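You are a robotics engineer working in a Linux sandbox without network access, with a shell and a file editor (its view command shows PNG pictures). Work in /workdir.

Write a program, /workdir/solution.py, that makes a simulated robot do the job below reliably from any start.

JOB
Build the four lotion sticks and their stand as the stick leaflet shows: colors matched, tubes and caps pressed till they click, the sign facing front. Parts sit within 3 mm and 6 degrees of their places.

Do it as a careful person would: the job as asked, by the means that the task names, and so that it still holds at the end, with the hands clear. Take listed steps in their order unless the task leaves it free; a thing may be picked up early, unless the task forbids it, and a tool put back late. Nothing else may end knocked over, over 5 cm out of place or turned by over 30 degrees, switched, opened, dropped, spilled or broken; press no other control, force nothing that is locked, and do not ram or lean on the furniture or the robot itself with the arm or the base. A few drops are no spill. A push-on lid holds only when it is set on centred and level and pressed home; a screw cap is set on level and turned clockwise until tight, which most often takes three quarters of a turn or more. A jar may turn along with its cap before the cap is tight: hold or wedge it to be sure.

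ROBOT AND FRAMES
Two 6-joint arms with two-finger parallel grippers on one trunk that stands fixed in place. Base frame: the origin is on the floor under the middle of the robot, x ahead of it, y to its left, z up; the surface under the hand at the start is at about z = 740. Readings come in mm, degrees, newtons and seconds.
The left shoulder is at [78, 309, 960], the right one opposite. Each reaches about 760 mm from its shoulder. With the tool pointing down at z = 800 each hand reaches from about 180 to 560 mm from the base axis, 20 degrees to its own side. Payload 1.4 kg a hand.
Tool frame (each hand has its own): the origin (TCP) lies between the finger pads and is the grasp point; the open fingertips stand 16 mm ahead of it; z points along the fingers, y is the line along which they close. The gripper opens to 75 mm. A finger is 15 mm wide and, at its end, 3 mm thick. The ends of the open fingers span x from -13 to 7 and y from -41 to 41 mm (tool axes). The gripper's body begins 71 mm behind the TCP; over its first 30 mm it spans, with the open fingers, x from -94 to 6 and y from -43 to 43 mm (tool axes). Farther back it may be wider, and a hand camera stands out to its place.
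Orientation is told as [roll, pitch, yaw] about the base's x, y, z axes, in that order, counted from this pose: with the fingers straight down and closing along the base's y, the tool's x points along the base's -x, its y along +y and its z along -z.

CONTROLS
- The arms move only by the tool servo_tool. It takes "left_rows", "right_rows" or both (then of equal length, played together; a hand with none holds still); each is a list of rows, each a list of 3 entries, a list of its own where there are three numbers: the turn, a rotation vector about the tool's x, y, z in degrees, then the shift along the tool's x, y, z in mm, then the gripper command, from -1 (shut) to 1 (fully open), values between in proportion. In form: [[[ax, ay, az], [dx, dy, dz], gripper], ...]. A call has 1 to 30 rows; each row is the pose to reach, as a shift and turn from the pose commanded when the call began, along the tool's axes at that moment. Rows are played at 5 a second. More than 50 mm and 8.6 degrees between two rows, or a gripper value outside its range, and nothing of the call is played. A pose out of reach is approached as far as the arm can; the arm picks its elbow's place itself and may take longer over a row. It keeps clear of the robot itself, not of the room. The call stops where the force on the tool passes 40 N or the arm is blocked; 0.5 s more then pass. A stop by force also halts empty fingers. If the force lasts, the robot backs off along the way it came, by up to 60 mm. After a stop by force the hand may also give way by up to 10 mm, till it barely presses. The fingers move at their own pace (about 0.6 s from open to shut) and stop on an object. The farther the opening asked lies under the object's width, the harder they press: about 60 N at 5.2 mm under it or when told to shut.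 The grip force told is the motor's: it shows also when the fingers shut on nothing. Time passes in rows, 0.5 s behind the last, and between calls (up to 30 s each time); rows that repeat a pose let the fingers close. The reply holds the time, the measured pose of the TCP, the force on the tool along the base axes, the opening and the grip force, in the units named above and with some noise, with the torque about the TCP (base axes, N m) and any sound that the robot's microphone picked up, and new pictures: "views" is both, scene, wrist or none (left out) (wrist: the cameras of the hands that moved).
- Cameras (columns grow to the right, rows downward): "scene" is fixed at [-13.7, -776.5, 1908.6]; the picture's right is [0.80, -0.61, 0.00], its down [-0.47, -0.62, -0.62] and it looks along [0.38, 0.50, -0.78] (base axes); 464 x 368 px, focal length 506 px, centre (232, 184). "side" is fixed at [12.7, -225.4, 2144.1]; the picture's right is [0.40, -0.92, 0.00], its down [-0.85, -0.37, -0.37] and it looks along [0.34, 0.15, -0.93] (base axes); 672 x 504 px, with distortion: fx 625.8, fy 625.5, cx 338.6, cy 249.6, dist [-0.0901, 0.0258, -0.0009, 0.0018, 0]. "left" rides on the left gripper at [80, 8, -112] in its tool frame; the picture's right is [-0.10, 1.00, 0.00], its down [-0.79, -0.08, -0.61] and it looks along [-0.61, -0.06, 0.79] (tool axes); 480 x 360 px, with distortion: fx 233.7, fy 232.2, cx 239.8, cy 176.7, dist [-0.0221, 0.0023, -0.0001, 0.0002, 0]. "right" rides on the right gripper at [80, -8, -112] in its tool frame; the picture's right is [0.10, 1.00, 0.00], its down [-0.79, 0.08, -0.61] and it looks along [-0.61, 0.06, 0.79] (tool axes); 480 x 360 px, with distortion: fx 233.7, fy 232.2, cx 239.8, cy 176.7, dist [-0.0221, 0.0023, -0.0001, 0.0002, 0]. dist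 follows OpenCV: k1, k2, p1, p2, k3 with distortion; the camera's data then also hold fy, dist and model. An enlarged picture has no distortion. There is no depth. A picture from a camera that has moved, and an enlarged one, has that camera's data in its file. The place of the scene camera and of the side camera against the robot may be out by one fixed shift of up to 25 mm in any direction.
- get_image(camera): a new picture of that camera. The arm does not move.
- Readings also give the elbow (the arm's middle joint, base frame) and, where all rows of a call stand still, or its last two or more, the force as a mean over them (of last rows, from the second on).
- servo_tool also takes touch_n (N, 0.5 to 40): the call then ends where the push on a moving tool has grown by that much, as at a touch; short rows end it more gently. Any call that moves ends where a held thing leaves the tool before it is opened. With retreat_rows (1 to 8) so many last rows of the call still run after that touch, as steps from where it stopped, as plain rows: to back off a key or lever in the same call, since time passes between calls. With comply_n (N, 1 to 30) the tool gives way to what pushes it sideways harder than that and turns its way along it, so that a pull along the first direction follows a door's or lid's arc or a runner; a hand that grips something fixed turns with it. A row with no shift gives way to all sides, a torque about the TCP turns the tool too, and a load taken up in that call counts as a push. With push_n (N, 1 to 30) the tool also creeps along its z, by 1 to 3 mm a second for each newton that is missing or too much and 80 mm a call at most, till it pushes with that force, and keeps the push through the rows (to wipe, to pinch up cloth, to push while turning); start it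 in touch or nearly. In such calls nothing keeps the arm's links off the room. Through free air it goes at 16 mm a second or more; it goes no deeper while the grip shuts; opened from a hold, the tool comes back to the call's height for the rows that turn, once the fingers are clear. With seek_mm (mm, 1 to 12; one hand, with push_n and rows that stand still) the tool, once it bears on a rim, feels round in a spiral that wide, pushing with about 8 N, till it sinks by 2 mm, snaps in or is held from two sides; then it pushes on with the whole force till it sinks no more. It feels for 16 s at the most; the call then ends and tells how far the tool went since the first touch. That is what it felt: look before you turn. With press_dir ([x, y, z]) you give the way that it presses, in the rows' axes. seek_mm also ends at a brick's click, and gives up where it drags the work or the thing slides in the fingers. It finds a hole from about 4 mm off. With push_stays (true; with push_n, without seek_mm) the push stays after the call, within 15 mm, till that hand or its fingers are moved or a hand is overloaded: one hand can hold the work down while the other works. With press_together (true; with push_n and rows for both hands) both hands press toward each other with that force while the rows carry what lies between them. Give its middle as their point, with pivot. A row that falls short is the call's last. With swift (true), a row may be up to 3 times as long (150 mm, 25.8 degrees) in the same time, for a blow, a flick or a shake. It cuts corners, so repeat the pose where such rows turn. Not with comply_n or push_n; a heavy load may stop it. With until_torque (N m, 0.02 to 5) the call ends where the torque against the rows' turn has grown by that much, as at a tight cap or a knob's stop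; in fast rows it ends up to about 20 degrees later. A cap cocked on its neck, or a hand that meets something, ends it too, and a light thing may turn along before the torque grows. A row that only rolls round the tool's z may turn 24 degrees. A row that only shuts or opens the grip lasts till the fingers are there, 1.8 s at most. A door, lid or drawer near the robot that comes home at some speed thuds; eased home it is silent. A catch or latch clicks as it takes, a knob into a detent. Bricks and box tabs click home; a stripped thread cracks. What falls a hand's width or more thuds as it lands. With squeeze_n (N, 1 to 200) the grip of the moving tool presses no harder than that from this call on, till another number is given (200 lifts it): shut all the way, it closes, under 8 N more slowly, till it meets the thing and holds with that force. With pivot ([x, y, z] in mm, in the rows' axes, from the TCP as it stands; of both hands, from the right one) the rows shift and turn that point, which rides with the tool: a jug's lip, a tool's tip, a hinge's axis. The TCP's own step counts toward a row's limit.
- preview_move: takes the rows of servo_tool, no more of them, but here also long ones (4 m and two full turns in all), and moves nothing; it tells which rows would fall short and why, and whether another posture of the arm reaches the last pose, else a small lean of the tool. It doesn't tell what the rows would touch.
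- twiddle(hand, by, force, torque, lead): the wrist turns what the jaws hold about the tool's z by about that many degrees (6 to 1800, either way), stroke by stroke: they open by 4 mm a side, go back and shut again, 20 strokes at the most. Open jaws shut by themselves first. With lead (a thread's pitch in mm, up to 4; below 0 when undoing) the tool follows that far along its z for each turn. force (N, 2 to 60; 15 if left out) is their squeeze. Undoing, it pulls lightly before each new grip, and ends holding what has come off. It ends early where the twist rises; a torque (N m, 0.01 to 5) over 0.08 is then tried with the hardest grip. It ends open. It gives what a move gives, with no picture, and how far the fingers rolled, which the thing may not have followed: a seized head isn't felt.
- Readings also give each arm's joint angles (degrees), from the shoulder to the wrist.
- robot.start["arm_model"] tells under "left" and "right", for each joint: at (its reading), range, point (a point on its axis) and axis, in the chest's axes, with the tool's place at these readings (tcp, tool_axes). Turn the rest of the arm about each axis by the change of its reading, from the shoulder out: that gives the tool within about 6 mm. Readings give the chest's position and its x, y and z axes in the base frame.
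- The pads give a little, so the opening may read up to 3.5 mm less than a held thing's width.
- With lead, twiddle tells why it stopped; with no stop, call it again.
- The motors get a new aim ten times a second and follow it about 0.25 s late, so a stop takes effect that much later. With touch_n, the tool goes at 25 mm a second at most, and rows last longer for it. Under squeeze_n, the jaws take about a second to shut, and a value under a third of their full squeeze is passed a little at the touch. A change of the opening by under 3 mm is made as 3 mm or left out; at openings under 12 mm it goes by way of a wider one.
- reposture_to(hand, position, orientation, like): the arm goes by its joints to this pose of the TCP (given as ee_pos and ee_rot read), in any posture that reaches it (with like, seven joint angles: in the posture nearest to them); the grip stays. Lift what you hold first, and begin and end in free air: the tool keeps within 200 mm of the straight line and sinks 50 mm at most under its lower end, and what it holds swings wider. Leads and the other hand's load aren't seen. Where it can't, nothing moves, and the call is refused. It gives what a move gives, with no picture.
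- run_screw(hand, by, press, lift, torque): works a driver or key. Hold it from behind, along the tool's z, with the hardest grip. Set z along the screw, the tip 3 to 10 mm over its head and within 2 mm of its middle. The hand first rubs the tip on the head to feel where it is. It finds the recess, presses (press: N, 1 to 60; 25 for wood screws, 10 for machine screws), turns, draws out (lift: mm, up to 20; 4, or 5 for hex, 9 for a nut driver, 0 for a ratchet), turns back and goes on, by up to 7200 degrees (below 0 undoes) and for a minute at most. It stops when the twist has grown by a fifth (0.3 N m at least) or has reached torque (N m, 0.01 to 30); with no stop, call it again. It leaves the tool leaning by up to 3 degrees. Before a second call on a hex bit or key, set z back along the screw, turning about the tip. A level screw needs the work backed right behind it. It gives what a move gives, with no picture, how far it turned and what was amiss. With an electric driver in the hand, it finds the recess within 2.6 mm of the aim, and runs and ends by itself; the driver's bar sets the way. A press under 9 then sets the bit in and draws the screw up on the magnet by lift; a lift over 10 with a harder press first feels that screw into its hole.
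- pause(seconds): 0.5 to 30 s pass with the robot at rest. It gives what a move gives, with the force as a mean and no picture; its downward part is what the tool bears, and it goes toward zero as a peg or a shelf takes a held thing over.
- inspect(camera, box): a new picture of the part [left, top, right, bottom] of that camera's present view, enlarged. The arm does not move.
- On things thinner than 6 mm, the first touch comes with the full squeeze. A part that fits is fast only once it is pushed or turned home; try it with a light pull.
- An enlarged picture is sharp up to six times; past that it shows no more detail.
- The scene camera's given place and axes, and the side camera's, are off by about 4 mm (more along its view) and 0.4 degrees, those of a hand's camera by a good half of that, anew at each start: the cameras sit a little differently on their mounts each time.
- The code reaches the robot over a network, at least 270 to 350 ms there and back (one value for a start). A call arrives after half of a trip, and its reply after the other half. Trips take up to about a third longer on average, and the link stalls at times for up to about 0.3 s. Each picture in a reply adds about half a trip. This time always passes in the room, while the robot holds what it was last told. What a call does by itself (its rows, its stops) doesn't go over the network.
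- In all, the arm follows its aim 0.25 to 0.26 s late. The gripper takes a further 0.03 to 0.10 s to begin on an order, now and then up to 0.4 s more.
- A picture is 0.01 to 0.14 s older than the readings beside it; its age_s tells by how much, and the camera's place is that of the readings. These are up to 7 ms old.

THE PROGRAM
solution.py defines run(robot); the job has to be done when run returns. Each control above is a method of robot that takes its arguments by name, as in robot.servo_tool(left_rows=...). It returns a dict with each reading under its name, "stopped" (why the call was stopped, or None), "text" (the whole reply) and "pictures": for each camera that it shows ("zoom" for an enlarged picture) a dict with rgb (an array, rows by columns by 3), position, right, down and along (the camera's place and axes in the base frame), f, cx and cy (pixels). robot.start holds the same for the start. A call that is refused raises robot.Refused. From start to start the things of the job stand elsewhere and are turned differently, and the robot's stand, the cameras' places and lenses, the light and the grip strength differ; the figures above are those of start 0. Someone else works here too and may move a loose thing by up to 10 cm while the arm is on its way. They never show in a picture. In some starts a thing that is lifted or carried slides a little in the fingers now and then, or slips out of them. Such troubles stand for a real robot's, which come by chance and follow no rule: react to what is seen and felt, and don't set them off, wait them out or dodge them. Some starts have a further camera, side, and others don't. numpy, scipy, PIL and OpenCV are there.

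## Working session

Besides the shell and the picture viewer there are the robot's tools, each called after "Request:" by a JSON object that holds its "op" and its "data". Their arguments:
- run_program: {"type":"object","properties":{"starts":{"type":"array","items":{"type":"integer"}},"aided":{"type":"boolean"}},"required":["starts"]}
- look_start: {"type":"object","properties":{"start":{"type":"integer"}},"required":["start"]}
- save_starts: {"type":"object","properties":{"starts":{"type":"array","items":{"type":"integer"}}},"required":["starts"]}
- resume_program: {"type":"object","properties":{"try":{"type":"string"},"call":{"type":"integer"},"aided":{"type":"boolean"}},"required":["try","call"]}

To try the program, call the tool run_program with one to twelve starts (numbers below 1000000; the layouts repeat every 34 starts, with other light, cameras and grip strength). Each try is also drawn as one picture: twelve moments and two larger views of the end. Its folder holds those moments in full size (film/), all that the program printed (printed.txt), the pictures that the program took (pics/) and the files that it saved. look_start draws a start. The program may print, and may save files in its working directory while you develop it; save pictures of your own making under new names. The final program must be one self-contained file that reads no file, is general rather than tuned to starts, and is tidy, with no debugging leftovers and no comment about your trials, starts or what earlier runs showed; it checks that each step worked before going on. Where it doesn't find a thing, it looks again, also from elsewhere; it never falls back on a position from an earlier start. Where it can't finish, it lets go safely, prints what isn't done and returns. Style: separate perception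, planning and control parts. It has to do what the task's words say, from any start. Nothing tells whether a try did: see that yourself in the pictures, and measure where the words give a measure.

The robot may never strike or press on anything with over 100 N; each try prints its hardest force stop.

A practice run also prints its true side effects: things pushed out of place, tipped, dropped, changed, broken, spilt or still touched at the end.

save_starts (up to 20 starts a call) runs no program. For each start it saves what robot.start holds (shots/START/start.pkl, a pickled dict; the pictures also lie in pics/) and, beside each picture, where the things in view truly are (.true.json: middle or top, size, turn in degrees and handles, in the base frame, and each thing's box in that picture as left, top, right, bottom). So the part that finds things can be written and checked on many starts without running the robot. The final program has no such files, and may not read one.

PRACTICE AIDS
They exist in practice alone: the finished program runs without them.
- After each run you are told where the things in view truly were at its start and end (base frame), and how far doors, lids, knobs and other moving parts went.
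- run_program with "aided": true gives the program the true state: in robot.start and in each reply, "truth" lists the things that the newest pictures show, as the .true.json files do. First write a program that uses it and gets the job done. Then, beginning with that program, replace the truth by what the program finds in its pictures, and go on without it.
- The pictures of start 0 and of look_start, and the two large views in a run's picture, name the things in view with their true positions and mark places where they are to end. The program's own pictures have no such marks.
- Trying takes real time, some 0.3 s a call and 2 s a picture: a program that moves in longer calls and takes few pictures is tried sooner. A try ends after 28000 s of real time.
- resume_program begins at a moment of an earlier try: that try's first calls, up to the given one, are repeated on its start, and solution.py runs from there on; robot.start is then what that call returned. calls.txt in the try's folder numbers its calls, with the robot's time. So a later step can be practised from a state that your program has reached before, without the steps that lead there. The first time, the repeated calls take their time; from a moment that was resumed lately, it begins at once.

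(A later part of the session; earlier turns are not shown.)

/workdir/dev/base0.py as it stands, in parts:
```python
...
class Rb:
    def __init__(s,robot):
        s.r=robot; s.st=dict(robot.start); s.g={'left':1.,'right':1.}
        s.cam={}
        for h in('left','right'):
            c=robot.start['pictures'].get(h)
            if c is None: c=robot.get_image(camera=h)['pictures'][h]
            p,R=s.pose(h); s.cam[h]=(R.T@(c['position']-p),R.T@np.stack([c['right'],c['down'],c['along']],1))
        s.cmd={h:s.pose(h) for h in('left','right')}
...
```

View /tmp/a.png

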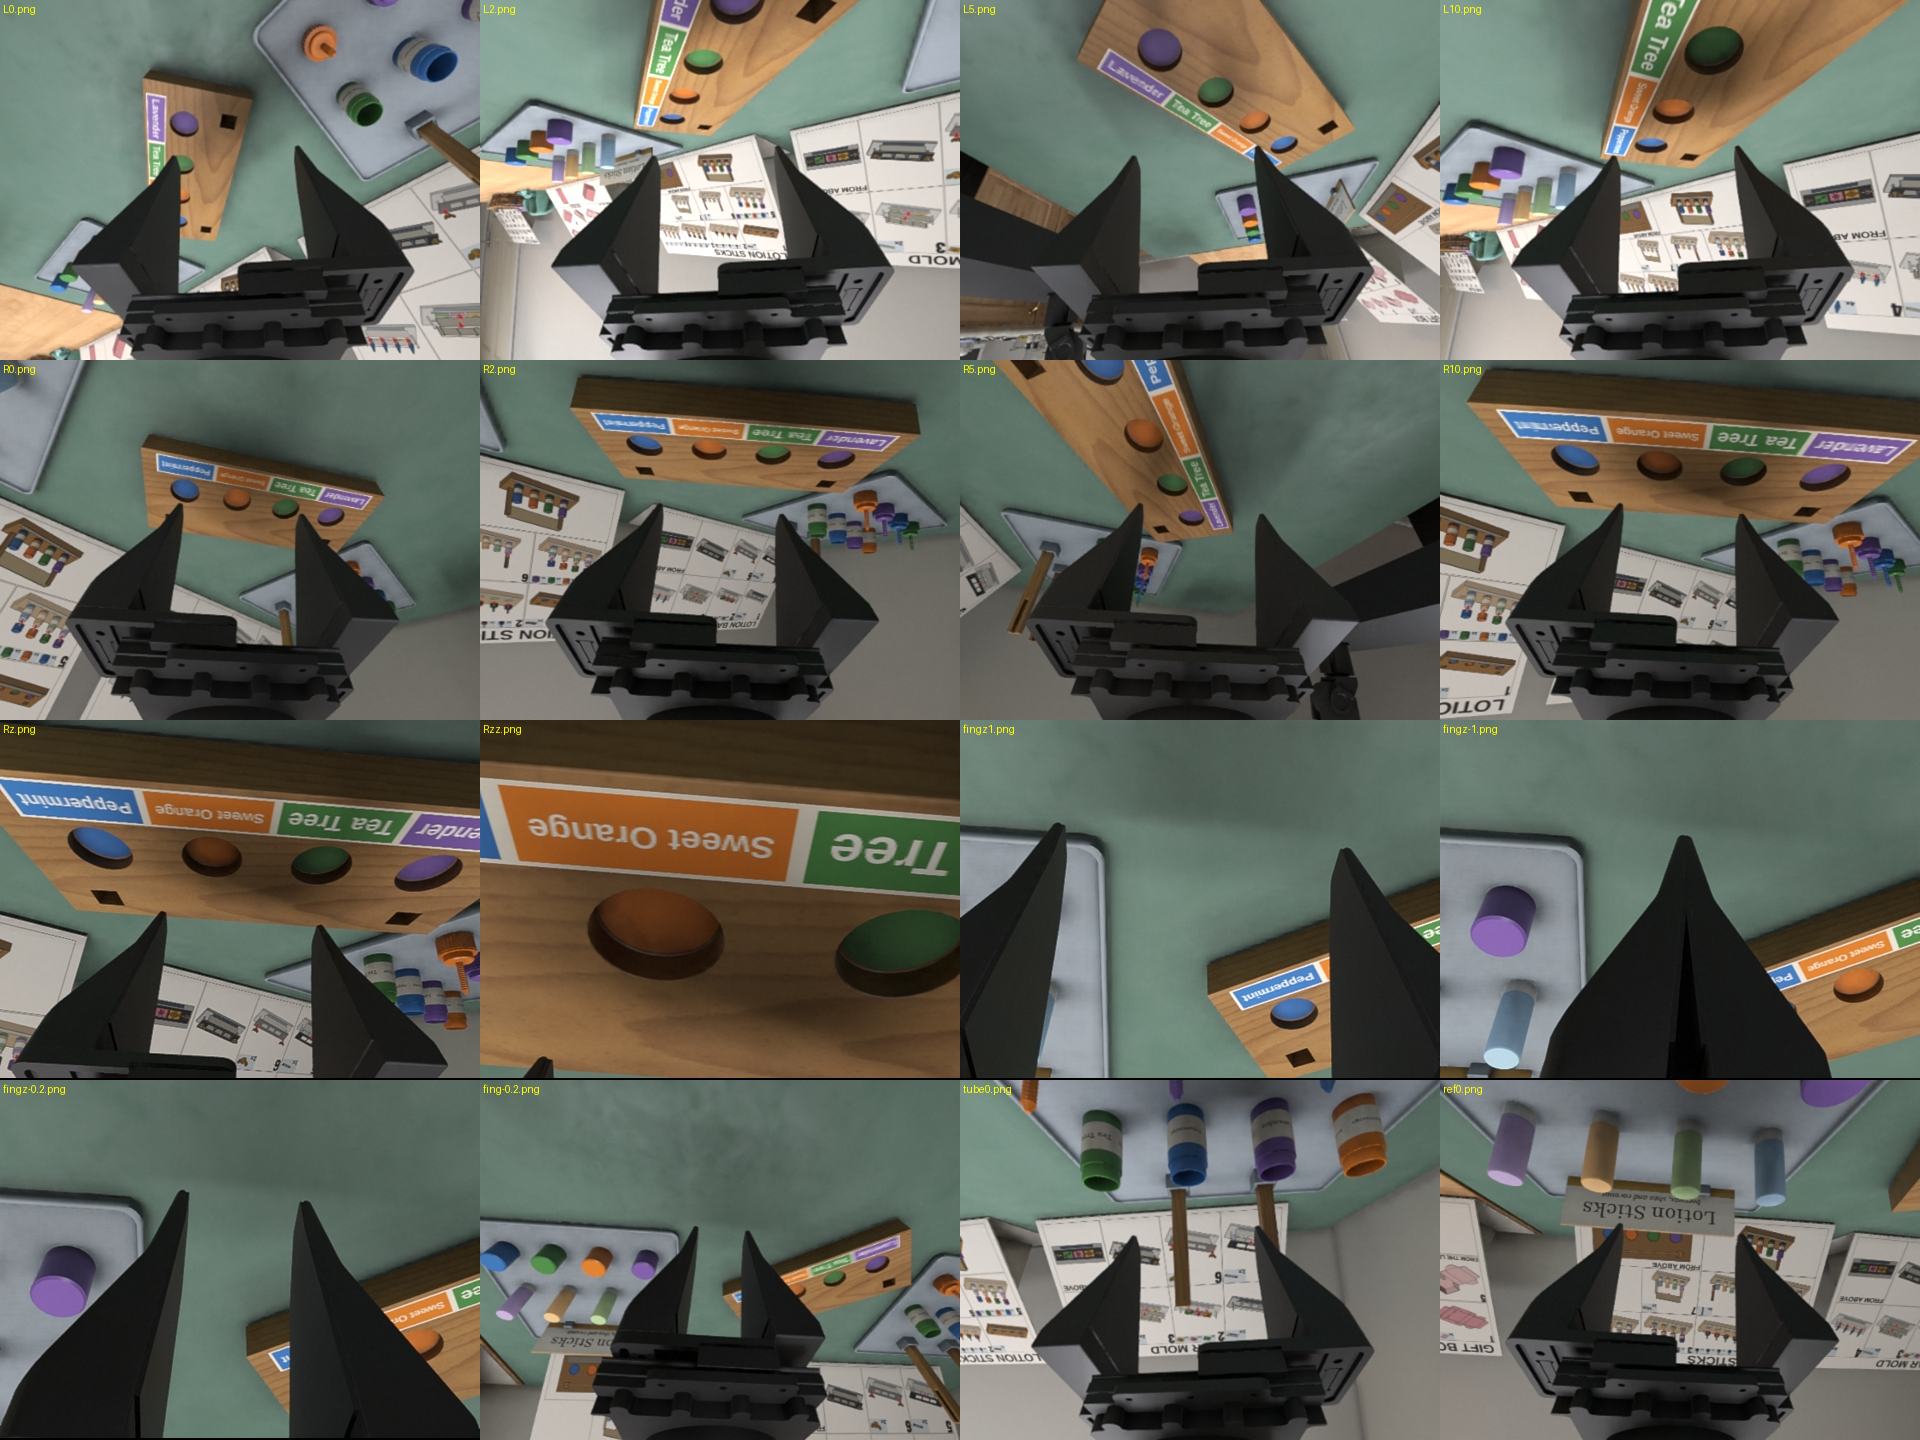

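```bash
mkdir -p /workdir/src; cd /workdir/src; cat > 10_geometry.py <<'E'
import itertools
from collections import namedtuple

import cv2
import numpy as np
from scipy.spatial import ConvexHull
from scipy.spatial.transform import Rotation

# ======================================================================================
# Geometry: poses are 4 x 4 matrices, lengths are in mm, angles in degrees
# ======================================================================================

X, Y, Z = np.eye(3)


def shift(*offset):
    pose = np.eye(4)
    pose[:3, 3] = offset[0] if len(offset) == 1 else offset
    return pose


def turn(vector):
    """The rotation by a rotation vector."""
    pose = np.eye(4)
    pose[:3, :3] = cv2.Rodrigues(np.radians(np.asarray(vector, float)))[0]
    return pose


def turn_of(pose):
    return Rotation.from_matrix(pose[:3, :3]).as_rotvec(degrees=True)


def inverse(pose):
    result = np.eye(4)
    result[:3, :3] = pose[:3, :3].T
    result[:3, 3] = -pose[:3, :3].T @ pose[:3, 3]
    return result


def apply(pose, points):
    return np.asarray(points, float) @ pose[:3, :3].T + pose[:3, 3]


def nudge(pose, step, pivot=None):
    """The pose shifted by step[:3] and turned by step[3:] about its origin (outer axes)."""
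    pivot = pose[:3, 3] if pivot is None else pivot
    return shift(pivot + step[:3]) @ turn(step[3:]) @ shift(-pivot) @ pose


def difference(goal, pose):
    """The step that nudges pose to goal."""
    return np.r_[goal[:3, 3] - pose[:3, 3], turn_of(goal @ inverse(pose))]


def unit(vectors):
    return vectors / (np.linalg.norm(vectors, axis=-1, keepdims=True) + 1e-12)


def length(vector):
    return float(np.linalg.norm(vector))


def wrap(angle):
    return (angle + 180.0) % 360.0 - 180.0


def bearing(vector):
    return float(np.degrees(np.arctan2(vector[1], vector[0])))


def lean(pose):
    """The angle between a pose's z axis and the vertical."""
    return float(np.degrees(np.arccos(np.clip(pose[2, 2], -1, 1))))


def standing(x, y, z, yaw=0.0):
    return shift(x, y, z) @ turn(Z * yaw)

E
cat > 20_shapes.py <<'E'

# ======================================================================================
# Perception 1: what the things look like
# ======================================================================================

TABLE_Z = 740.0
TRAY_Z = 745.0
COLOURS = ("purple", "green", "orange", "blue")

# Typical RGB of each material, lit from above and in shade.
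MATERIALS = {
    "purple": ((135, 98, 180), (62, 38, 92)),
    "green": ((80, 148, 80), (36, 72, 34)),
    "orange": ((220, 130, 60), (110, 52, 18)),
    "blue": ((68, 125, 195), (26, 58, 100)),
    "pale purple": ((200, 175, 225), (110, 90, 130)),
    "pale green": ((175, 215, 160), (80, 110, 72)),
    "pale orange": ((240, 200, 140), (135, 103, 65)),
    "pale blue": ((165, 200, 228), (78, 105, 128)),
    "wood": ((175, 132, 85), (75, 52, 28)),
    "paper": ((225, 222, 212), (105, 104, 96)),
    "grey": ((165, 172, 182), (80, 85, 90)),
    "mat": ((105, 135, 120), (55, 72, 64)),
    "black": ((45, 45, 48), (18, 18, 18)),
}
MATERIAL = {name: index for index, name in enumerate(MATERIALS)}
HOLE = len(MATERIALS)
ANYTHING = HOLE + 1

# Points on visible edges: `across` leads from the `inner` material to the `outer` one, and
# `fade` is +1 where the outer side is the darker one, -1 where it is the lighter one.
Contour = namedtuple("Contour", "points along across inner outer fade")


def pick(contour, which):
    return Contour(*(field[which] for field in contour))


class Shape:
    """A rigid model: edges between faces, round walls, and convex solids that hide things."""

    SPACING = 2.0

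    def __init__(self):
        self.edges = []
        self.walls = []
        self.hulls = []
        self.corners = np.zeros((0, 3))

    def solid(self, points):
        planes = ConvexHull(points).equations
        self.hulls.append(planes[np.unique(planes.round(3), axis=0, return_index=True)[1]])
        self.corners = np.vstack([self.corners, points])
        self.middle = (self.corners.min(0) + self.corners.max(0)) / 2
        self.radius = np.linalg.norm(self.corners - self.middle, axis=1).max()

    def edge(self, points, along, normals, materials, across=None, convex=True):
        first, second = (np.broadcast_to(n, points.shape) for n in normals)
        if across is None:
            across = unit(second - first) * (1 if convex else -1)
        fields = [points, along, across, first, second,
                  [MATERIAL.get(m, m) for m in materials] + [convex]]
        self.edges.append(np.hstack([np.broadcast_to(f, points.shape) for f in fields]))

    def line(self, start, end, normals, materials, across=None, margin=1.0):
        start, end = np.array(start, float), np.array(end, float)
        along = unit(end - start)
        count = max(2, int(length(end - start) / self.SPACING))
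        points = np.linspace(start + margin * along, end - margin * along, count)
        self.edge(points, along, normals, materials, across)

    def ring(self, radius):
        angles = np.linspace(0, 2 * np.pi, max(12, int(2 * np.pi * radius / 1.5)), endpoint=False)
        outward = np.stack([np.cos(angles), np.sin(angles), 0 * angles], 1)
        return outward, np.cross(Z, outward)

    def patch(self, middle, half_a, half_b, materials):
        """A flat rectangle of one material in another, facing along half_a x half_b."""
        middle, half_a, half_b = (np.array(v, float) for v in (middle, half_a, half_b))
        normal = unit(np.cross(half_a, half_b))
        for out, side in ((half_a, half_b), (-half_a, half_b), (half_b, half_a), (-half_b, half_a)):
            self.line(middle + out - side, middle + out + side, (normal, normal), materials, unit(out))

    def box(self, low, high, material):
        bounds = np.array([low, high], float)
        for a, b in itertools.combinations(range(3), 2):
            for i, j in itertools.product((0, 1), repeat=2):
                start, end = bounds.copy()
                start[a] = end[a] = bounds[i, a]
                start[b] = end[b] = bounds[j, b]
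                normals = (np.eye(3)[a] * (2 * i - 1), np.eye(3)[b] * (2 * j - 1))
                self.line(start, end, normals, (material, material))
        self.solid(np.array(list(itertools.product(*bounds.T))))
        return self

    def lathe(self, profile):
        """A turned part from (radius, height, material from there on), bottom to top."""
        corners = np.array([point[:2] for point in profile], float)
        steps = unit(np.diff(corners, axis=0))
        normals = np.stack([steps[:, 1], -steps[:, 0]], 1)
        for k in range(1, len(profile) - 1):
            outward, along = self.ring(corners[k, 0])
            faces = [outward * n[0] + Z * n[1] for n in normals[k - 1:k + 1]]
            across = unit(outward * (steps[k - 1, 0] + steps[k, 0]) + Z * (steps[k - 1, 1] + steps[k, 1]))
            self.edge(outward * corners[k, 0] + Z * corners[k, 1], along, faces,
                      (profile[k - 1][2], profile[k][2]), across, steps[k] @ normals[k - 1] < 1e-6)
        for (r0, z0, material), (r1, z1, _) in zip(profile, profile[1:]):
            if r0 == r1 and z1 > z0:
                self.walls.append((r0, z0, z1, MATERIAL[material]))
                outward = self.ring(4.0)[0]
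                self.solid(np.vstack([outward * r0 + Z * z0, outward * r0 + Z * z1]))
        return self

    def contour(self, eye, up):
        """The edges seen from `eye`; `eye` and the direction `up` are in the shape's axes."""
        if len(self.edges) > 1:
            self.edges = [np.vstack(self.edges)]
        points, along, across, first, second, kind = np.split(self.edges[0], 6, axis=1)
        sight = unit(eye - points)
        sees_first, sees_second = (sight * first).sum(1) > 0.03, (sight * second).sum(1) > 0.03
        both = sees_first & sees_second
        outline = (sees_first ^ sees_second) & (kind[:, 2] > 0)
        fade = np.where(both, np.maximum(first @ up, 0) - np.maximum(second @ up, 0), 0)
        alike = kind[:, 0] == kind[:, 1]
        parts = [pick(Contour(points, along, np.where(both[:, None], across, unit(first + second)),
                              np.where(sees_first, kind[:, 0], kind[:, 1]).astype(int),
                              np.where(both, kind[:, 1], ANYTHING).astype(int),
                              np.where(alike, np.sign(fade), 0)),
                      outline | (both & (~alike | (abs(fade) > 0.5))))]
        distance = length(eye[:2])
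        for radius, low, high, material in self.walls:
            if distance > radius + 1:
                heights = np.linspace(low + 0.7, high - 0.7, max(2, int((high - low) / 1.5)))[:, None]
                ones = np.ones(len(heights), int)
                for side in (-1, 1):
                    angle = np.arctan2(eye[1], eye[0]) + side * np.arccos(radius / distance)
                    outward = np.outer(ones, [np.cos(angle), np.sin(angle), 0])
                    parts.append(Contour(outward * radius + Z * heights, np.outer(ones, Z), outward,
                                         ones * material, ones * ANYTHING, ones * 0.0))
        contour = Contour(*map(np.concatenate, zip(*parts)))
        return pick(contour, ~self.hides(contour.points, eye, -0.2))

    def hides(self, points, eye, margin):
        """Which points this shape, grown by the margin, hides from the eye."""
        hidden = np.zeros(len(points), bool)
        sight = unit(eye - points)
        near = np.flatnonzero(np.linalg.norm(np.cross(self.middle - points, sight), axis=1)
                              < self.radius + 2 * abs(margin))
        for planes in self.hulls if len(near) else ():
            height = points[near] @ planes[:, :3].T + planes[:, 3] - margin
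            rate = sight[near] @ planes[:, :3].T
            reach = -height / np.where(abs(rate) < 1e-9, 1e-9, rate)
            enter = np.where(rate <= -1e-9, reach, -np.inf).max(1)
            leave = np.where(rate > -1e-9, reach, np.inf).min(1)
            hidden[near] |= (enter < leave) & (leave > max(0.0, 4 * margin))
        return hidden

    def gap(self, points):
        """About the distance of each point from the shape, below 0 inside it."""
        return np.min([(points @ p[:, :3].T + p[:, 3]).max(1) for p in self.hulls], axis=0)


# The stand's axes: x along the row of wells from purple to blue, y to the back, z from its foot.
STAND_TOP = 30.0
WELL_DEPTH = 8.0
SOCKET_DEPTH = 20.0
WELLS = {colour: np.array([58.0 * k - 87.0, -12.0]) for k, colour in enumerate(COLOURS)}
SOCKETS = (np.array([-100.0, 35.0]), np.array([100.0, 35.0]))


def stand_shape(top=STAND_TOP, well=15.8, socket=8.5, strip=(116.0, 10.0, 0.3), label=(27.2, 8.7)):
    shape = Shape().box((-130, -55, 0), (130, 55, top), "wood")
    shape.patch((0, -42, top + strip[2]), X * strip[0], Y * strip[1], ("paper", "wood"))
    outward, along = shape.ring(well)
    for colour, (x, y) in WELLS.items():
        shape.patch((x, -42, top + strip[2]), X * label[0], Y * label[1], (colour, "paper"))
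        shape.edge(outward * well + (x, y, top), along, (Z, Z), ("wood", ANYTHING), -outward)
    for x, y in SOCKETS:
        shape.patch((x, y, top), X * socket, Y * socket, (HOLE, "wood"))
    return shape


def dial_shape(c, r=15.0, h=14.0, rb=12.0, hb=20.0, ch=1.2, rs=2.6, hs=51.5):
    return Shape().lathe([(0, 0, c), (r, 0, c), (r, h, c), (rb, h, c), (rb, hb - ch, c), (rb - ch, hb, c),
                          (rs, hb, c), (rs, hs, c), (1.0, 55, c), (0, 55, c)])


def tube_shape(c, r=15.0, z1=10.0, z2=32.0, hn=42.0, rn=13.5, ri=12.3, h=52.0):
    return Shape().lathe([(0, 0, HOLE), (ri, 0, c), (r, 0, c), (r, z1, "paper"), (r, z2, c), (r, hn, c),
                          (rn, hn, c), (rn, h, c), (ri, h, HOLE), (0, h, HOLE)])


def refill_shape(c, r=11.5, rc=11.5, z1=8.0, h=58.0):
    c = "pale " + c
    return Shape().lathe([(0, 0, "grey"), (r, 0, "grey"), (r, z1, c), (r, h, c), (0, h, c)])


def cap_shape(c, r=16.0, ch=1.5, ri=14.0, h=30.0):
    return Shape().lathe([(0, 0, HOLE), (ri, 0, c), (r, 0, c), (r, h - ch, c), (r - ch, h, c), (0, h, c)])

E
cat > 30_vision.py <<'E'

# ======================================================================================
# Perception 2: fitting shapes to pictures
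# ======================================================================================


def tone(rgb):
    """Colours as (red against green, blue against green, brightness), all logarithmic."""
    level = np.log(np.maximum(np.asarray(rgb, np.float32), 0) + 10)
    red, green, blue = level[..., 0], level[..., 1], level[..., 2]
    return np.stack([red - green, blue - green, (red + green + blue) / 3], -1)


TONES = tone(list(MATERIALS.values()) + [MATERIALS["black"]] * 2)


def likeness(tones, material):
    """How well colours suit a material, 0 to 1; the brightness counts for little."""
    lit, shaded = TONES[material, 0], TONES[material, 1]
    span = shaded - lit
    blend = np.clip((tones[..., 2] - lit[..., 2]) / span[..., 2], 0, 1)[..., None]
    expected = (lit + blend * span)[..., :2]
    vivid = np.linalg.norm(expected, axis=-1)
    hue = expected / (vivid[..., None] + 1e-6)
    off = tones[..., :2] - expected
    paler = (off * hue).sum(-1) / (0.07 + 0.25 * vivid)
    other = (off[..., 0] * hue[..., 1] - off[..., 1] * hue[..., 0]) / (0.07 + 0.10 * vivid)
    light = np.maximum(0, np.maximum(shaded[..., 2] - 0.5 - tones[..., 2], tones[..., 2] - lit[..., 2] - 0.4))
    fit = np.exp(-0.5 * (paler ** 2 + other ** 2 + (light / 0.25) ** 2))
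    return np.where(np.asarray(material) >= HOLE, 1.0, fit)


class View:
    """A picture with its lens and the camera's pose as the robot tells it."""

    def __init__(self, picture, gain=(1.0, 1.0, 1.0)):
        self.rgb = cv2.GaussianBlur(picture["rgb"].astype(np.float32) * np.float32(gain), (0, 0), 0.6)
        self.size = np.array(self.rgb.shape[1::-1])
        self.focal = np.array([picture["f"], picture.get("fy", picture["f"])], float)
        self.centre = np.array([picture["cx"], picture["cy"]], float) - 0.5
        self.dist = np.array(picture.get("dist", np.zeros(5)), float)
        self.pose = shift(picture["position"])
        axes = np.stack([picture["right"], picture["down"], picture["along"]], 1)
        self.pose[:3, :3] = Rotation.from_matrix(axes).as_matrix()
        self.maps = {}

    def pixels(self, points):
        """Where points given in the camera's axes show."""
        depth = np.maximum(points[..., 2], 1.0)
        x, y = np.clip(points[..., 0] / depth, -1.6, 1.6), np.clip(points[..., 1] / depth, -1.6, 1.6)
        k1, k2, p1, p2, k3 = self.dist
        r2 = x * x + y * y
        radial = 1 + r2 * (k1 + r2 * (k2 + r2 * k3))
        bent = np.stack([x * radial + 2 * p1 * x * y + p2 * (r2 + 2 * x * x),
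                         y * radial + 2 * p2 * x * y + p1 * (r2 + 2 * y * y)], -1)
        return bent * self.focal + self.centre

    def rays(self, pixels):
        flat = ((np.asarray(pixels, float) - self.centre) / self.focal).reshape(-1, 1, 2)
        straight = cv2.undistortPoints(flat, np.eye(3), self.dist)[:, 0]
        return np.hstack([straight, np.ones((len(straight), 1))])

    def shows(self, pixels, margin=3):
        return ((pixels >= margin) & (pixels <= self.size - 1 - margin)).all(-1)

    def sample(self, pixels):
        return cv2.remap(self.rgb, pixels.astype(np.float32), None, cv2.INTER_LINEAR,
                         borderMode=cv2.BORDER_REPLICATE)

    def map(self, material):
        if material not in self.maps:
            self.maps[material] = likeness(tone(self.rgb), material).astype(np.float32)
        return self.maps[material]


def visible_contour(view, shape, pose, up, others):
    """A shape's edges in a view; the poses and `up` are in the camera's axes."""
    contour = shape.contour(inverse(pose)[:3, 3], pose[:3, :3].T @ up)
    points = apply(pose, contour.points)
    keep = view.shows(view.pixels(points)) & (points[:, 2] > 20)
    for other, where in others:
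        back = inverse(where)
        keep[keep] = ~other.hides(apply(back, points[keep]), back[:3, 3], 1.0)
    return pick(contour, keep)


def trace(view, contour, pose):
    """The pixels of a contour, its normals in the picture, and each point's share of its length."""
    pixels, ahead, beside = (view.pixels(apply(pose, contour.points + 0.1 * step))
                             for step in (0, contour.along, contour.across))
    normals = unit((ahead - pixels)[:, ::-1] * (1, -1))
    normals *= np.sign(((beside - pixels) * normals).sum(1))[:, None]
    return pixels, normals, np.minimum(1.0, np.linalg.norm(ahead - pixels, axis=1) * 5)


def edge_candidates(view, contour, pixels, normals, reach, count=4):
    """For each contour point, the offsets of the edges near it and how well they suit it."""
    side = 5
    steps = np.arange(-2 * int(reach) - side, 2 * int(reach) + side + 1) * 0.5
    lines = pixels[:, None] + steps[None, :, None] * normals[:, None]
    beside = (normals[:, ::-1] * (1, -1))[:, None]
    profile = (view.sample(lines - beside) + view.sample(lines) + view.sample(lines + beside)) / 3
    slope = np.linalg.norm(profile[:, 4:] - profile[:, :-4], axis=2)[:, side - 3:3 - side]
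    before, peak, after = slope[:, :-2], slope[:, 1:-1], slope[:, 2:]
    inner, outer = tone(profile[:, :-2 * side]), tone(profile[:, 2 * side:])
    contrast = peak / (profile[:, side:-side].mean(2) + 30)
    weight = (peak >= before) & (peak > after) & view.shows(lines[:, side:-side], 2)
    weight = weight * contrast ** 2 / (contrast ** 2 + 0.08 ** 2)
    first, second, fade = contour.inner[:, None], contour.outer[:, None], contour.fade[:, None]
    darker = inner[..., 2] - outer[..., 2]
    weight *= likeness(inner, first) * likeness(outer, second)
    weight *= np.where(second == ANYTHING, 1 - 0.7 * likeness(outer, first) * np.exp(-(darker / 0.5) ** 2), 1)
    fade = fade + (second == HOLE) - (first == HOLE) * 1.0
    weight *= np.where(fade == 0, 1, np.clip(darker * fade / 0.12, 0, 1))
    offsets = steps[side:-side] + 0.25 * (before - after) / np.minimum(before - 2 * peak + after, -1e-6)
    best = np.argsort(-weight, axis=1)[:, :count]
    return np.take_along_axis(offsets, best, 1), np.take_along_axis(weight, best, 1)


# `support` tells for each shape what share of its visible contour lies on fitting edges,
# and `seen` how many contour points that is a share of.
Fit = namedtuple("Fit", "values covariance support seen")
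Layer = namedtuple("Layer", "view shape pose up")


def fit_shapes(layers_of, spread, hidden_by=(), reach=8, start=None):
    """Finds the values for which the layers, layers_of(values), lie on the pictures' edges.

    `spread` is the values' covariance about zero before looking. The shapes of one view hide each
    other; `hidden_by` lists further (shape, pose in the camera's axes) that only hide.
    """
    spread = np.asarray(spread, float)
    prior = np.linalg.inv(np.diag(spread ** 2) if spread.ndim == 1 else spread)
    values = np.zeros(len(prior)) if start is None else np.array(start, float)
    for radius in (reach, max(4, reach / 2), 3, 2):
        layers = layers_of(values)
        moved = [layers_of(values + 0.01 * step) for step in np.eye(len(values))]
        rows = []
        for k, layer in enumerate(layers):
            others = [(o.shape, o.pose) for o in layers if o is not layer and o.view is layer.view]
            contour = visible_contour(*layer, others + list(hidden_by))
            if len(contour.points):
                pixels, normals, share = trace(layer.view, contour, layer.pose)
                slopes = [((layer.view.pixels(apply(m[k].pose, contour.points)) - pixels) * normals).sum(1) / 0.01
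                          for m in moved]
                rows.append((np.stack(slopes, 1), *edge_candidates(layer.view, contour, pixels, normals, radius),
                             share, np.full(len(share), k)))
        if not rows:
            return Fit(values, np.linalg.inv(prior), np.zeros(len(layers)), np.zeros(len(layers)))
        slopes, offsets, suits, share, owner = map(np.concatenate, zip(*rows))
        step = np.zeros(len(values))
        for width in np.geomspace(radius / 2, max(0.6, radius / 5), 6):
            pull = suits * np.exp(-0.5 * ((offsets - (slopes @ step)[:, None]) / width) ** 2)
            target = (pull * offsets).sum(1) / (pull.sum(1) + 1e-9)
            trust = pull.sum(1) / (pull.sum(1) + 0.15)
            weight = trust * share / (2.0 + width ** 2)
            information = slopes.T @ (slopes * weight[:, None]) + prior
            step = np.linalg.solve(information, slopes.T @ (weight * target) - prior @ values)
        values = values + step
    seen = np.bincount(owner, share, len(layers))
    close = suits * np.exp(-0.5 * (offsets - (slopes @ step)[:, None]) ** 2)
    support = np.bincount(owner, share * np.minimum(1, close.max(1) / 0.3), len(layers)) / (seen + 1e-9)
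    return Fit(values, np.linalg.inv(information), support, seen)

E
cat > /workdir/tools/lib.py <<'E'
import glob,pickle,sys,time,json
def load(upto='99'):
    g={}
    for f in sorted(glob.glob('/workdir/src/[0-9]*.py')):
        if f.split('/')[-1][:2]<=upto: exec(compile(open(f).read(),f,'exec'),g)
    return g
def draw(g,layers,hidden=(),scale=2,reach=2):
    import cv2,numpy as np
    v=layers[0].view
    im=cv2.resize(np.clip(v.rgb,0,255).astype(np.uint8)[...,::-1],None,fx=scale,fy=scale,interpolation=cv2.INTER_CUBIC).copy()
    for l in layers:
        if l.view is not v: continue
        c=g['visible_contour'](*l,[(o.shape,o.pose) for o in layers if o is not l and o.view is v]+list(hidden))
        if not len(c.points): continue
        px,n,sh=g['trace'](v,c,l.pose)
        o,w=g['edge_candidates'](v,c,px,n,reach)
        s=np.minimum(1,(w*np.exp(-.5*o**2)).max(1)/.3)
        for p,k in zip(px,s):
            cv2.circle(im,tuple((((p+.5)*scale-.5)*16).astype(int)),14,(0,int(255*k),int(255*(1-k))) if k<.99 else (255,255,0),-1,cv2.LINE_AA,4)
    return im
def tile(ims,cols,out):
    import cv2,numpy as np
    h=max(i.shape[0] for i in ims);w=max(i.shape[1] for i in ims)
    W=np.zeros((h*((len(ims)+cols-1)//cols),w*cols,3),np.uint8)
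    for k,i in enumerate(ims): W[k//cols*h:k//cols*h+i.shape[0],k%cols*w:k%cols*w+i.shape[1]]=i
    cv2.imwrite(out,W)
E
cat > /tmp/t1.py <<'E'
import sys;sys.path.insert(0,'/workdir/tools')
from lib import *
g=load();globals().update(g)
np.set_printoptions(precision=2,suppress=True,linewidth=200)
S=stand_shape()
out={}
for run,y in(('004_start4',15),('004_start38',14)):
  W=standing(484,y,740,-56);ims=[]
  for h in 'LR':
    corr=np.zeros(6)
    for k in range(19):
        d=pickle.load(open(f'/workdir/runs/{run}/{h}{k}.pkl','rb'));v=View(d['pic'])
        t=time.time();best=None
        rng=np.random.default_rng(0)
        for tr in range(12):
            c0=corr if tr==0 else corr+rng.normal(size=6)*[4,4,4,1.5,1.5,1.5]
            f=lambda x:[Layer(v,S,inverse(nudge(v.pose,x))@W,v.pose[2,:3])]
            r=fit_shapes(f,[20,20,20,6,6,6],reach=20,start=c0)
            r=fit_shapes(f,[20,20,20,6,6,6],reach=6,start=r.values)
            if best is None or r.support[0]>best.support[0]:best=r
            if best.support[0]>.6:break
        r=best;corr=r.values
        hand={'L':'left','R':'right'}[h]
        out[run,hand,k]=(d['st'],v.pose,nudge(v.pose,r.values),r)
        print(run,h,k,r.values,np.sqrt(np.diag(r.covariance)),r.support,r.seen.round(),tr,round(time.time()-t,2))
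        if k in(0,2,10): ims.append(draw(g,f(r.values)))
  tile(ims,2,f'/tmp/{run}.png')
pickle.dump({k:(a,b,c,tuple(r)) for k,(a,b,c,r) in out.items()},open('/tmp/cal.pkl','wb'))
E
python3 /tmp/t1.py
```

```text
004_start4 L 0 [-8.56 -5.59 -8.33 -1.19 -3.45  1.27] [3.11 2.57 1.56 0.6  0.69 0.19] [0.49] [436.] 11 1.58
004_start4 L 1 [-6.85 -7.95 -7.44 -1.86 -3.05  1.2 ] [0.72 0.7  0.74 0.19 0.27 0.13] [0.6] [524.] 0 0.12
004_start4 L 2 [-5.42 -7.47 -2.54 -2.08 -2.88  1.09] [0.54 0.65 0.87 0.16 0.25 0.14] [0.66] [404.] 0 0.11
004_start4 L 3 [-6.42 -8.2  -5.84 -2.02 -3.    1.05] [0.61 0.65 0.82 0.16 0.25 0.11] [0.65] [600.] 0 0.13
004_start4 L 4 [-8.13 -8.29 -5.72 -1.73 -3.03  1.11] [1.17 0.91 0.7  0.27 0.39 0.13] [0.62] [456.] 0 0.11
004_start4 L 5 [-8.03 -7.13 -3.59 -1.67 -2.78  1.14] [1.14 0.98 1.06 0.35 0.35 0.13] [0.54] [538.] 11 1.41
004_start4 L 6 [-5.45 -7.06 -5.7  -1.96 -3.3   1.25] [0.35 0.51 0.44 0.12 0.14 0.09] [0.62] [867.] 0 0.13
004_start4 L 7 [-4.71 -8.16 -4.8  -2.34 -2.89  1.19] [1.08 1.37 1.36 0.24 0.34 0.19] [0.7] [369.] 0 0.09
004_start4 L 8 [-7.57 -9.94 -6.58 -1.81 -2.94  1.44] [1.36 1.63 1.79 0.3  0.4  0.2 ] [0.55] [510.] 11 1.61
004_start4 L 9 [ -8.36 -10.08  -4.99  -1.85  -2.63   1.54] [0.59 1.16 1.23 0.26 0.28 0.21] [0.45] [586.] 11 1.68
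004_start4 L 10 [-6.85 -8.63 -5.55 -2.06 -2.91  1.02] [0.28 0.4  0.62 0.12 0.21 0.13] [0.72] [482.] 0 0.1
004_start4 L 11 [-6.36 -7.96 -5.83 -2.05 -2.79  1.17] [0.63 0.77 1.02 0.2  0.31 0.17] [0.68] [377.] 0 0.08
004_start4 L 12 [-6.81 -8.31 -5.72 -2.08 -2.93  1.06] [0.28 0.39 0.61 0.12 0.21 0.13] [0.72] [479.] 0 0.09
004_start4 L 13 [-6.8  -8.44 -5.47 -2.09 -2.96  1.06] [0.21 0.34 0.5  0.11 0.18 0.12] [0.71] [504.] 0 0.09
004_start4 L 14 [-6.76 -8.21 -6.42 -2.02 -2.86  1.07] [0.26 0.38 0.58 0.12 0.2  0.12] [0.71] [487.] 0 0.09
004_start4 L 15 [-6.66 -8.09 -6.   -1.9  -2.98  1.1 ] [0.33 0.52 0.67 0.14 0.26 0.12] [0.75] [437.] 0 0.09
004_start4 L 16 [-5.99 -7.3  -5.49 -2.14 -2.89  1.13] [0.29 0.39 0.61 0.12 0.21 0.13] [0.72] [475.] 0 0.1
004_start4 L 17 [-5.8  -7.59 -5.69 -2.23 -2.74  1.15] [0.29 0.42 0.66 0.13 0.21 0.14] [0.7] [461.] 0 0.09
004_start4 L 18 [-6.65 -8.25 -6.11 -2.02 -2.87  1.05] [0.27 0.38 0.59 0.12 0.21 0.12] [0.72] [488.] 0 0.09
004_start4 R 0 [ 1.58  0.09 -5.1   0.37  0.25  1.3 ] [1.32 1.31 1.16 0.29 0.29 0.18] [0.55] [599.] 11 1.65
004_start4 R 1 [ 2.76 -2.15 -5.76  0.33  0.35  1.54] [0.77 0.85 0.69 0.18 0.2  0.15] [0.58] [710.] 11 1.62
004_start4 R 2 [ 3.48 -2.84 -4.32 -0.16  0.05  1.84] [0.58 0.7  0.52 0.13 0.14 0.16] [0.52] [790.] 11 1.64
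004_start4 R 3 [ 1.8  -2.34 -4.63  0.5   0.48  1.69] [0.64 0.73 0.63 0.15 0.19 0.13] [0.6] [747.] 0 0.14
004_start4 R 4 [ 0.84  0.58 -5.62  0.2   0.06  1.59] [0.69 0.76 0.75 0.2  0.18 0.14] [0.58] [697.] 11 1.57
004_start4 R 5 [-0.4   1.19 -5.38  0.32 -0.03  1.32] [0.81 0.61 1.01 0.25 0.23 0.14] [0.6] [509.] 0 0.11
004_start4 R 6 [ 3.17 -4.45 -3.84  0.62  0.67  1.17] [0.4  0.55 0.74 0.14 0.22 0.13] [0.61] [608.] 0 0.11
004_start4 R 7 [ 2.92 -2.17 -5.02  0.09  0.57  1.39] [0.98 1.19 1.03 0.21 0.28 0.17] [0.67] [478.] 0 0.1
004_start4 R 8 [ 1.89 -3.74 -5.04  0.69  0.36  1.29] [1.51 1.89 1.67 0.32 0.38 0.24] [0.53] [533.] 11 1.66
004_start4 R 9 [ 1.48 -3.43 -5.32  0.6   0.32  1.44] [0.71 1.27 1.04 0.2  0.24 0.24] [0.45] [633.] 11 1.64
004_start4 R 10 [ 2.58 -2.29 -5.41  0.11  0.11  1.79] [0.26 0.3  0.27 0.08 0.11 0.08] [0.58] [1012.] 11 1.59
004_start4 R 11 [ 2.21 -1.48 -6.06  0.08  0.14  1.81] [0.42 0.4  0.38 0.11 0.14 0.09] [0.65] [747.] 0 0.11
004_start4 R 12 [ 2.35 -1.62 -5.31  0.12  0.08  1.86] [0.26 0.31 0.28 0.08 0.11 0.08] [0.58] [1012.] 11 1.56
004_start4 R 13 [ 2.58 -1.94 -4.94  0.11  0.1   1.87] [0.23 0.29 0.26 0.08 0.1  0.08] [0.53] [1043.] 11 1.58
004_start4 R 14 [ 2.33 -1.77 -6.    0.05  0.18  1.83] [0.25 0.29 0.27 0.08 0.1  0.08] [0.57] [1027.] 11 1.55
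004_start4 R 15 [ 2.63 -2.64 -5.96  0.12  0.08  1.81] [0.21 0.26 0.27 0.09 0.1  0.07] [0.67] [957.] 0 0.11
004_start4 R 16 [ 2.63 -2.47 -5.78  0.02  0.18  1.72] [0.26 0.3  0.27 0.08 0.11 0.08] [0.56] [1046.] 11 1.45
004_start4 R 17 [ 2.85 -2.2  -5.45  0.06  0.16  1.72] [0.34 0.36 0.33 0.09 0.12 0.1 ] [0.53] [948.] 11 1.45
004_start4 R 18 [ 3.15 -2.46 -5.47  0.14  0.09  1.78] [0.26 0.3  0.28 0.08 0.11 0.08] [0.58] [1003.] 11 1.38
004_start38 L 0 [-11.61  -2.79  -6.74  -1.01  -3.04   1.82] [3.18 2.61 1.65 0.61 0.7  0.19] [0.49] [427.] 11 1.4
004_start38 L 1 [-11.3   -6.62  -6.38  -1.74  -2.72   1.59] [0.76 0.74 0.74 0.19 0.27 0.13] [0.6] [524.] 11 1.27
004_start38 L 2 [-9.77 -6.09 -3.22 -2.13 -2.38  1.45] [0.51 0.61 0.85 0.15 0.25 0.14] [0.67] [421.] 0 0.1
004_start38 L 3 [-11.01  -8.02  -5.11  -2.13  -2.63   1.58] [0.61 0.66 0.86 0.16 0.25 0.12] [0.65] [607.] 0 0.11
004_start38 L 4 [-9.97 -4.89 -4.88 -1.49 -2.66  1.69] [1.22 0.91 0.68 0.27 0.4  0.13] [0.6] [468.] 0 0.1
004_start38 L 5 [-7.68 -3.41 -2.61 -1.29 -2.61  1.64] [1.23 1.07 1.1  0.37 0.37 0.13] [0.54] [531.] 11 1.29
004_start38 L 6 [-9.63 -8.51 -5.08 -2.29 -3.    1.85] [0.37 0.54 0.46 0.12 0.15 0.1 ] [0.63] [846.] 0 0.12
004_start38 L 7 [-9.43 -8.19 -4.86 -2.52 -2.52  1.62] [1.02 1.38 1.31 0.23 0.33 0.18] [0.7] [389.] 0 0.09
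004_start38 L 8 [-11.34 -10.53  -2.65  -1.77  -2.18   2.09] [1.45 1.73 1.8  0.31 0.4  0.2 ] [0.52] [516.] 11 1.52
004_start38 L 9 [-13.23 -10.3   -1.47  -1.92  -1.92   2.25] [0.64 1.18 1.2  0.27 0.27 0.2 ] [0.44] [586.] 11 1.52
004_start38 L 10 [-11.03  -7.03  -5.58  -2.07  -2.44   1.44] [0.28 0.41 0.64 0.12 0.22 0.13] [0.74] [482.] 0 0.09
004_start38 L 11 [-11.21  -7.32  -6.02  -2.02  -2.36   1.42] [0.58 0.71 0.99 0.19 0.3  0.16] [0.68] [391.] 0 0.08
004_start38 L 12 [-10.72  -6.9   -5.54  -2.09  -2.49   1.48] [0.28 0.41 0.64 0.12 0.22 0.13] [0.74] [478.] 0 0.09
004_start38 L 13 [-11.12  -6.97  -5.42  -2.1   -2.52   1.46] [0.18 0.29 0.49 0.11 0.18 0.11] [0.75] [518.] 0 0.09
004_start38 L 14 [-10.83  -6.53  -6.18  -2.03  -2.41   1.51] [0.26 0.39 0.6  0.12 0.21 0.12] [0.75] [487.] 0 0.09
004_start38 L 15 [-10.86  -6.63  -6.12  -1.9   -2.59   1.52] [0.3  0.43 0.57 0.13 0.22 0.11] [0.74] [463.] 0 0.09
004_start38 L 16 [-9.91 -5.85 -5.48 -2.15 -2.44  1.57] [0.28 0.4  0.63 0.12 0.22 0.13] [0.74] [477.] 0 0.09
004_start38 L 17 [-9.95 -5.67 -5.63 -2.23 -2.3   1.54] [0.27 0.4  0.63 0.13 0.2  0.14] [0.72] [474.] 0 0.08
004_start38 L 18 [-10.92  -7.    -6.03  -2.03  -2.37   1.51] [0.26 0.39 0.61 0.12 0.21 0.12] [0.74] [490.] 0 0.09
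004_start38 R 0 [-1.69 -6.59 -1.03  0.31  0.    1.29] [1.46 1.43 1.29 0.31 0.32 0.2 ] [0.52] [581.] 11 1.55
004_start38 R 1 [-1.6  -8.83 -2.13  0.14  0.21  1.5 ] [0.84 0.93 0.74 0.19 0.21 0.16] [0.59] [685.] 11 1.61
004_start38 R 2 [-1.67 -9.75 -2.89 -0.32 -0.07  1.79] [0.65 0.77 0.56 0.14 0.15 0.17] [0.52] [761.] 11 1.59
004_start38 R 3 [-5.41 -6.56 -1.22  0.32  0.39  1.65] [0.69 0.8  0.68 0.16 0.2  0.14] [0.61] [734.] 0 0.13
004_start38 R 4 [ 0.28 -6.95 -2.06  0.16 -0.16  1.63] [0.73 0.81 0.81 0.21 0.19 0.15] [0.62] [678.] 0 0.13
004_start38 R 5 [ 3.28 -4.6  -2.04  0.42 -0.2   1.28] [0.83 0.64 1.06 0.26 0.23 0.14] [0.62] [510.] 0 0.11
004_start38 R 6 [-5.19 -5.52 -0.44  0.43  0.7   1.12] [0.42 0.58 0.74 0.14 0.21 0.13] [0.61] [617.] 0 0.11
004_start38 R 7 [-4.5  -6.52 -2.18 -0.08  0.54  1.32] [1.01 1.24 1.06 0.21 0.28 0.17] [0.67] [479.] 0 0.1
004_start38 R 8 [-4.28 -8.55 -0.92  0.6   0.3   1.29] [1.6  2.03 1.73 0.32 0.39 0.25] [0.52] [522.] 11 1.6
004_start38 R 9 [-4.2  -8.91 -0.99  0.51  0.29  1.32] [0.81 1.41 1.14 0.22 0.26 0.26] [0.44] [613.] 11 1.59
004_start38 R 10 [-2.49 -8.8  -3.11 -0.06 -0.02  1.74] [0.3  0.34 0.29 0.09 0.11 0.08] [0.59] [1005.] 11 1.59
004_start38 R 11 [-2.13 -9.05 -3.87 -0.07 -0.    1.69] [0.4  0.45 0.39 0.12 0.13 0.09] [0.66] [826.] 0 0.12
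004_start38 R 12 [-1.97 -8.95 -2.95 -0.07 -0.05  1.73] [0.3  0.34 0.29 0.09 0.11 0.08] [0.59] [1006.] 11 1.56
004_start38 R 13 [-2.24 -8.89 -2.7  -0.07 -0.03  1.77] [0.26 0.32 0.27 0.08 0.1  0.09] [0.56] [1027.] 11 1.54
004_start38 R 14 [-2.33 -9.31 -3.84 -0.11  0.05  1.72] [0.29 0.34 0.29 0.08 0.11 0.08] [0.58] [1014.] 11 1.51
004_start38 R 15 [ -1.57 -10.05  -3.6   -0.01  -0.07   1.7 ] [0.24 0.3  0.28 0.09 0.1  0.07] [0.65] [987.] 0 0.12
004_start38 R 16 [-2.21 -9.04 -3.56 -0.11  0.06  1.69] [0.29 0.34 0.29 0.09 0.11 0.08] [0.59] [1006.] 11 1.58
004_start38 R 17 [-1.99 -9.01 -3.23 -0.07  0.05  1.71] [0.38 0.4  0.36 0.1  0.12 0.11] [0.55] [914.] 11 1.52
004_start38 R 18 [-1.76 -9.37 -3.09 -0.04 -0.01  1.77] [0.29 0.34 0.29 0.09 0.11 0.08] [0.6] [998.] 7 1.02
```

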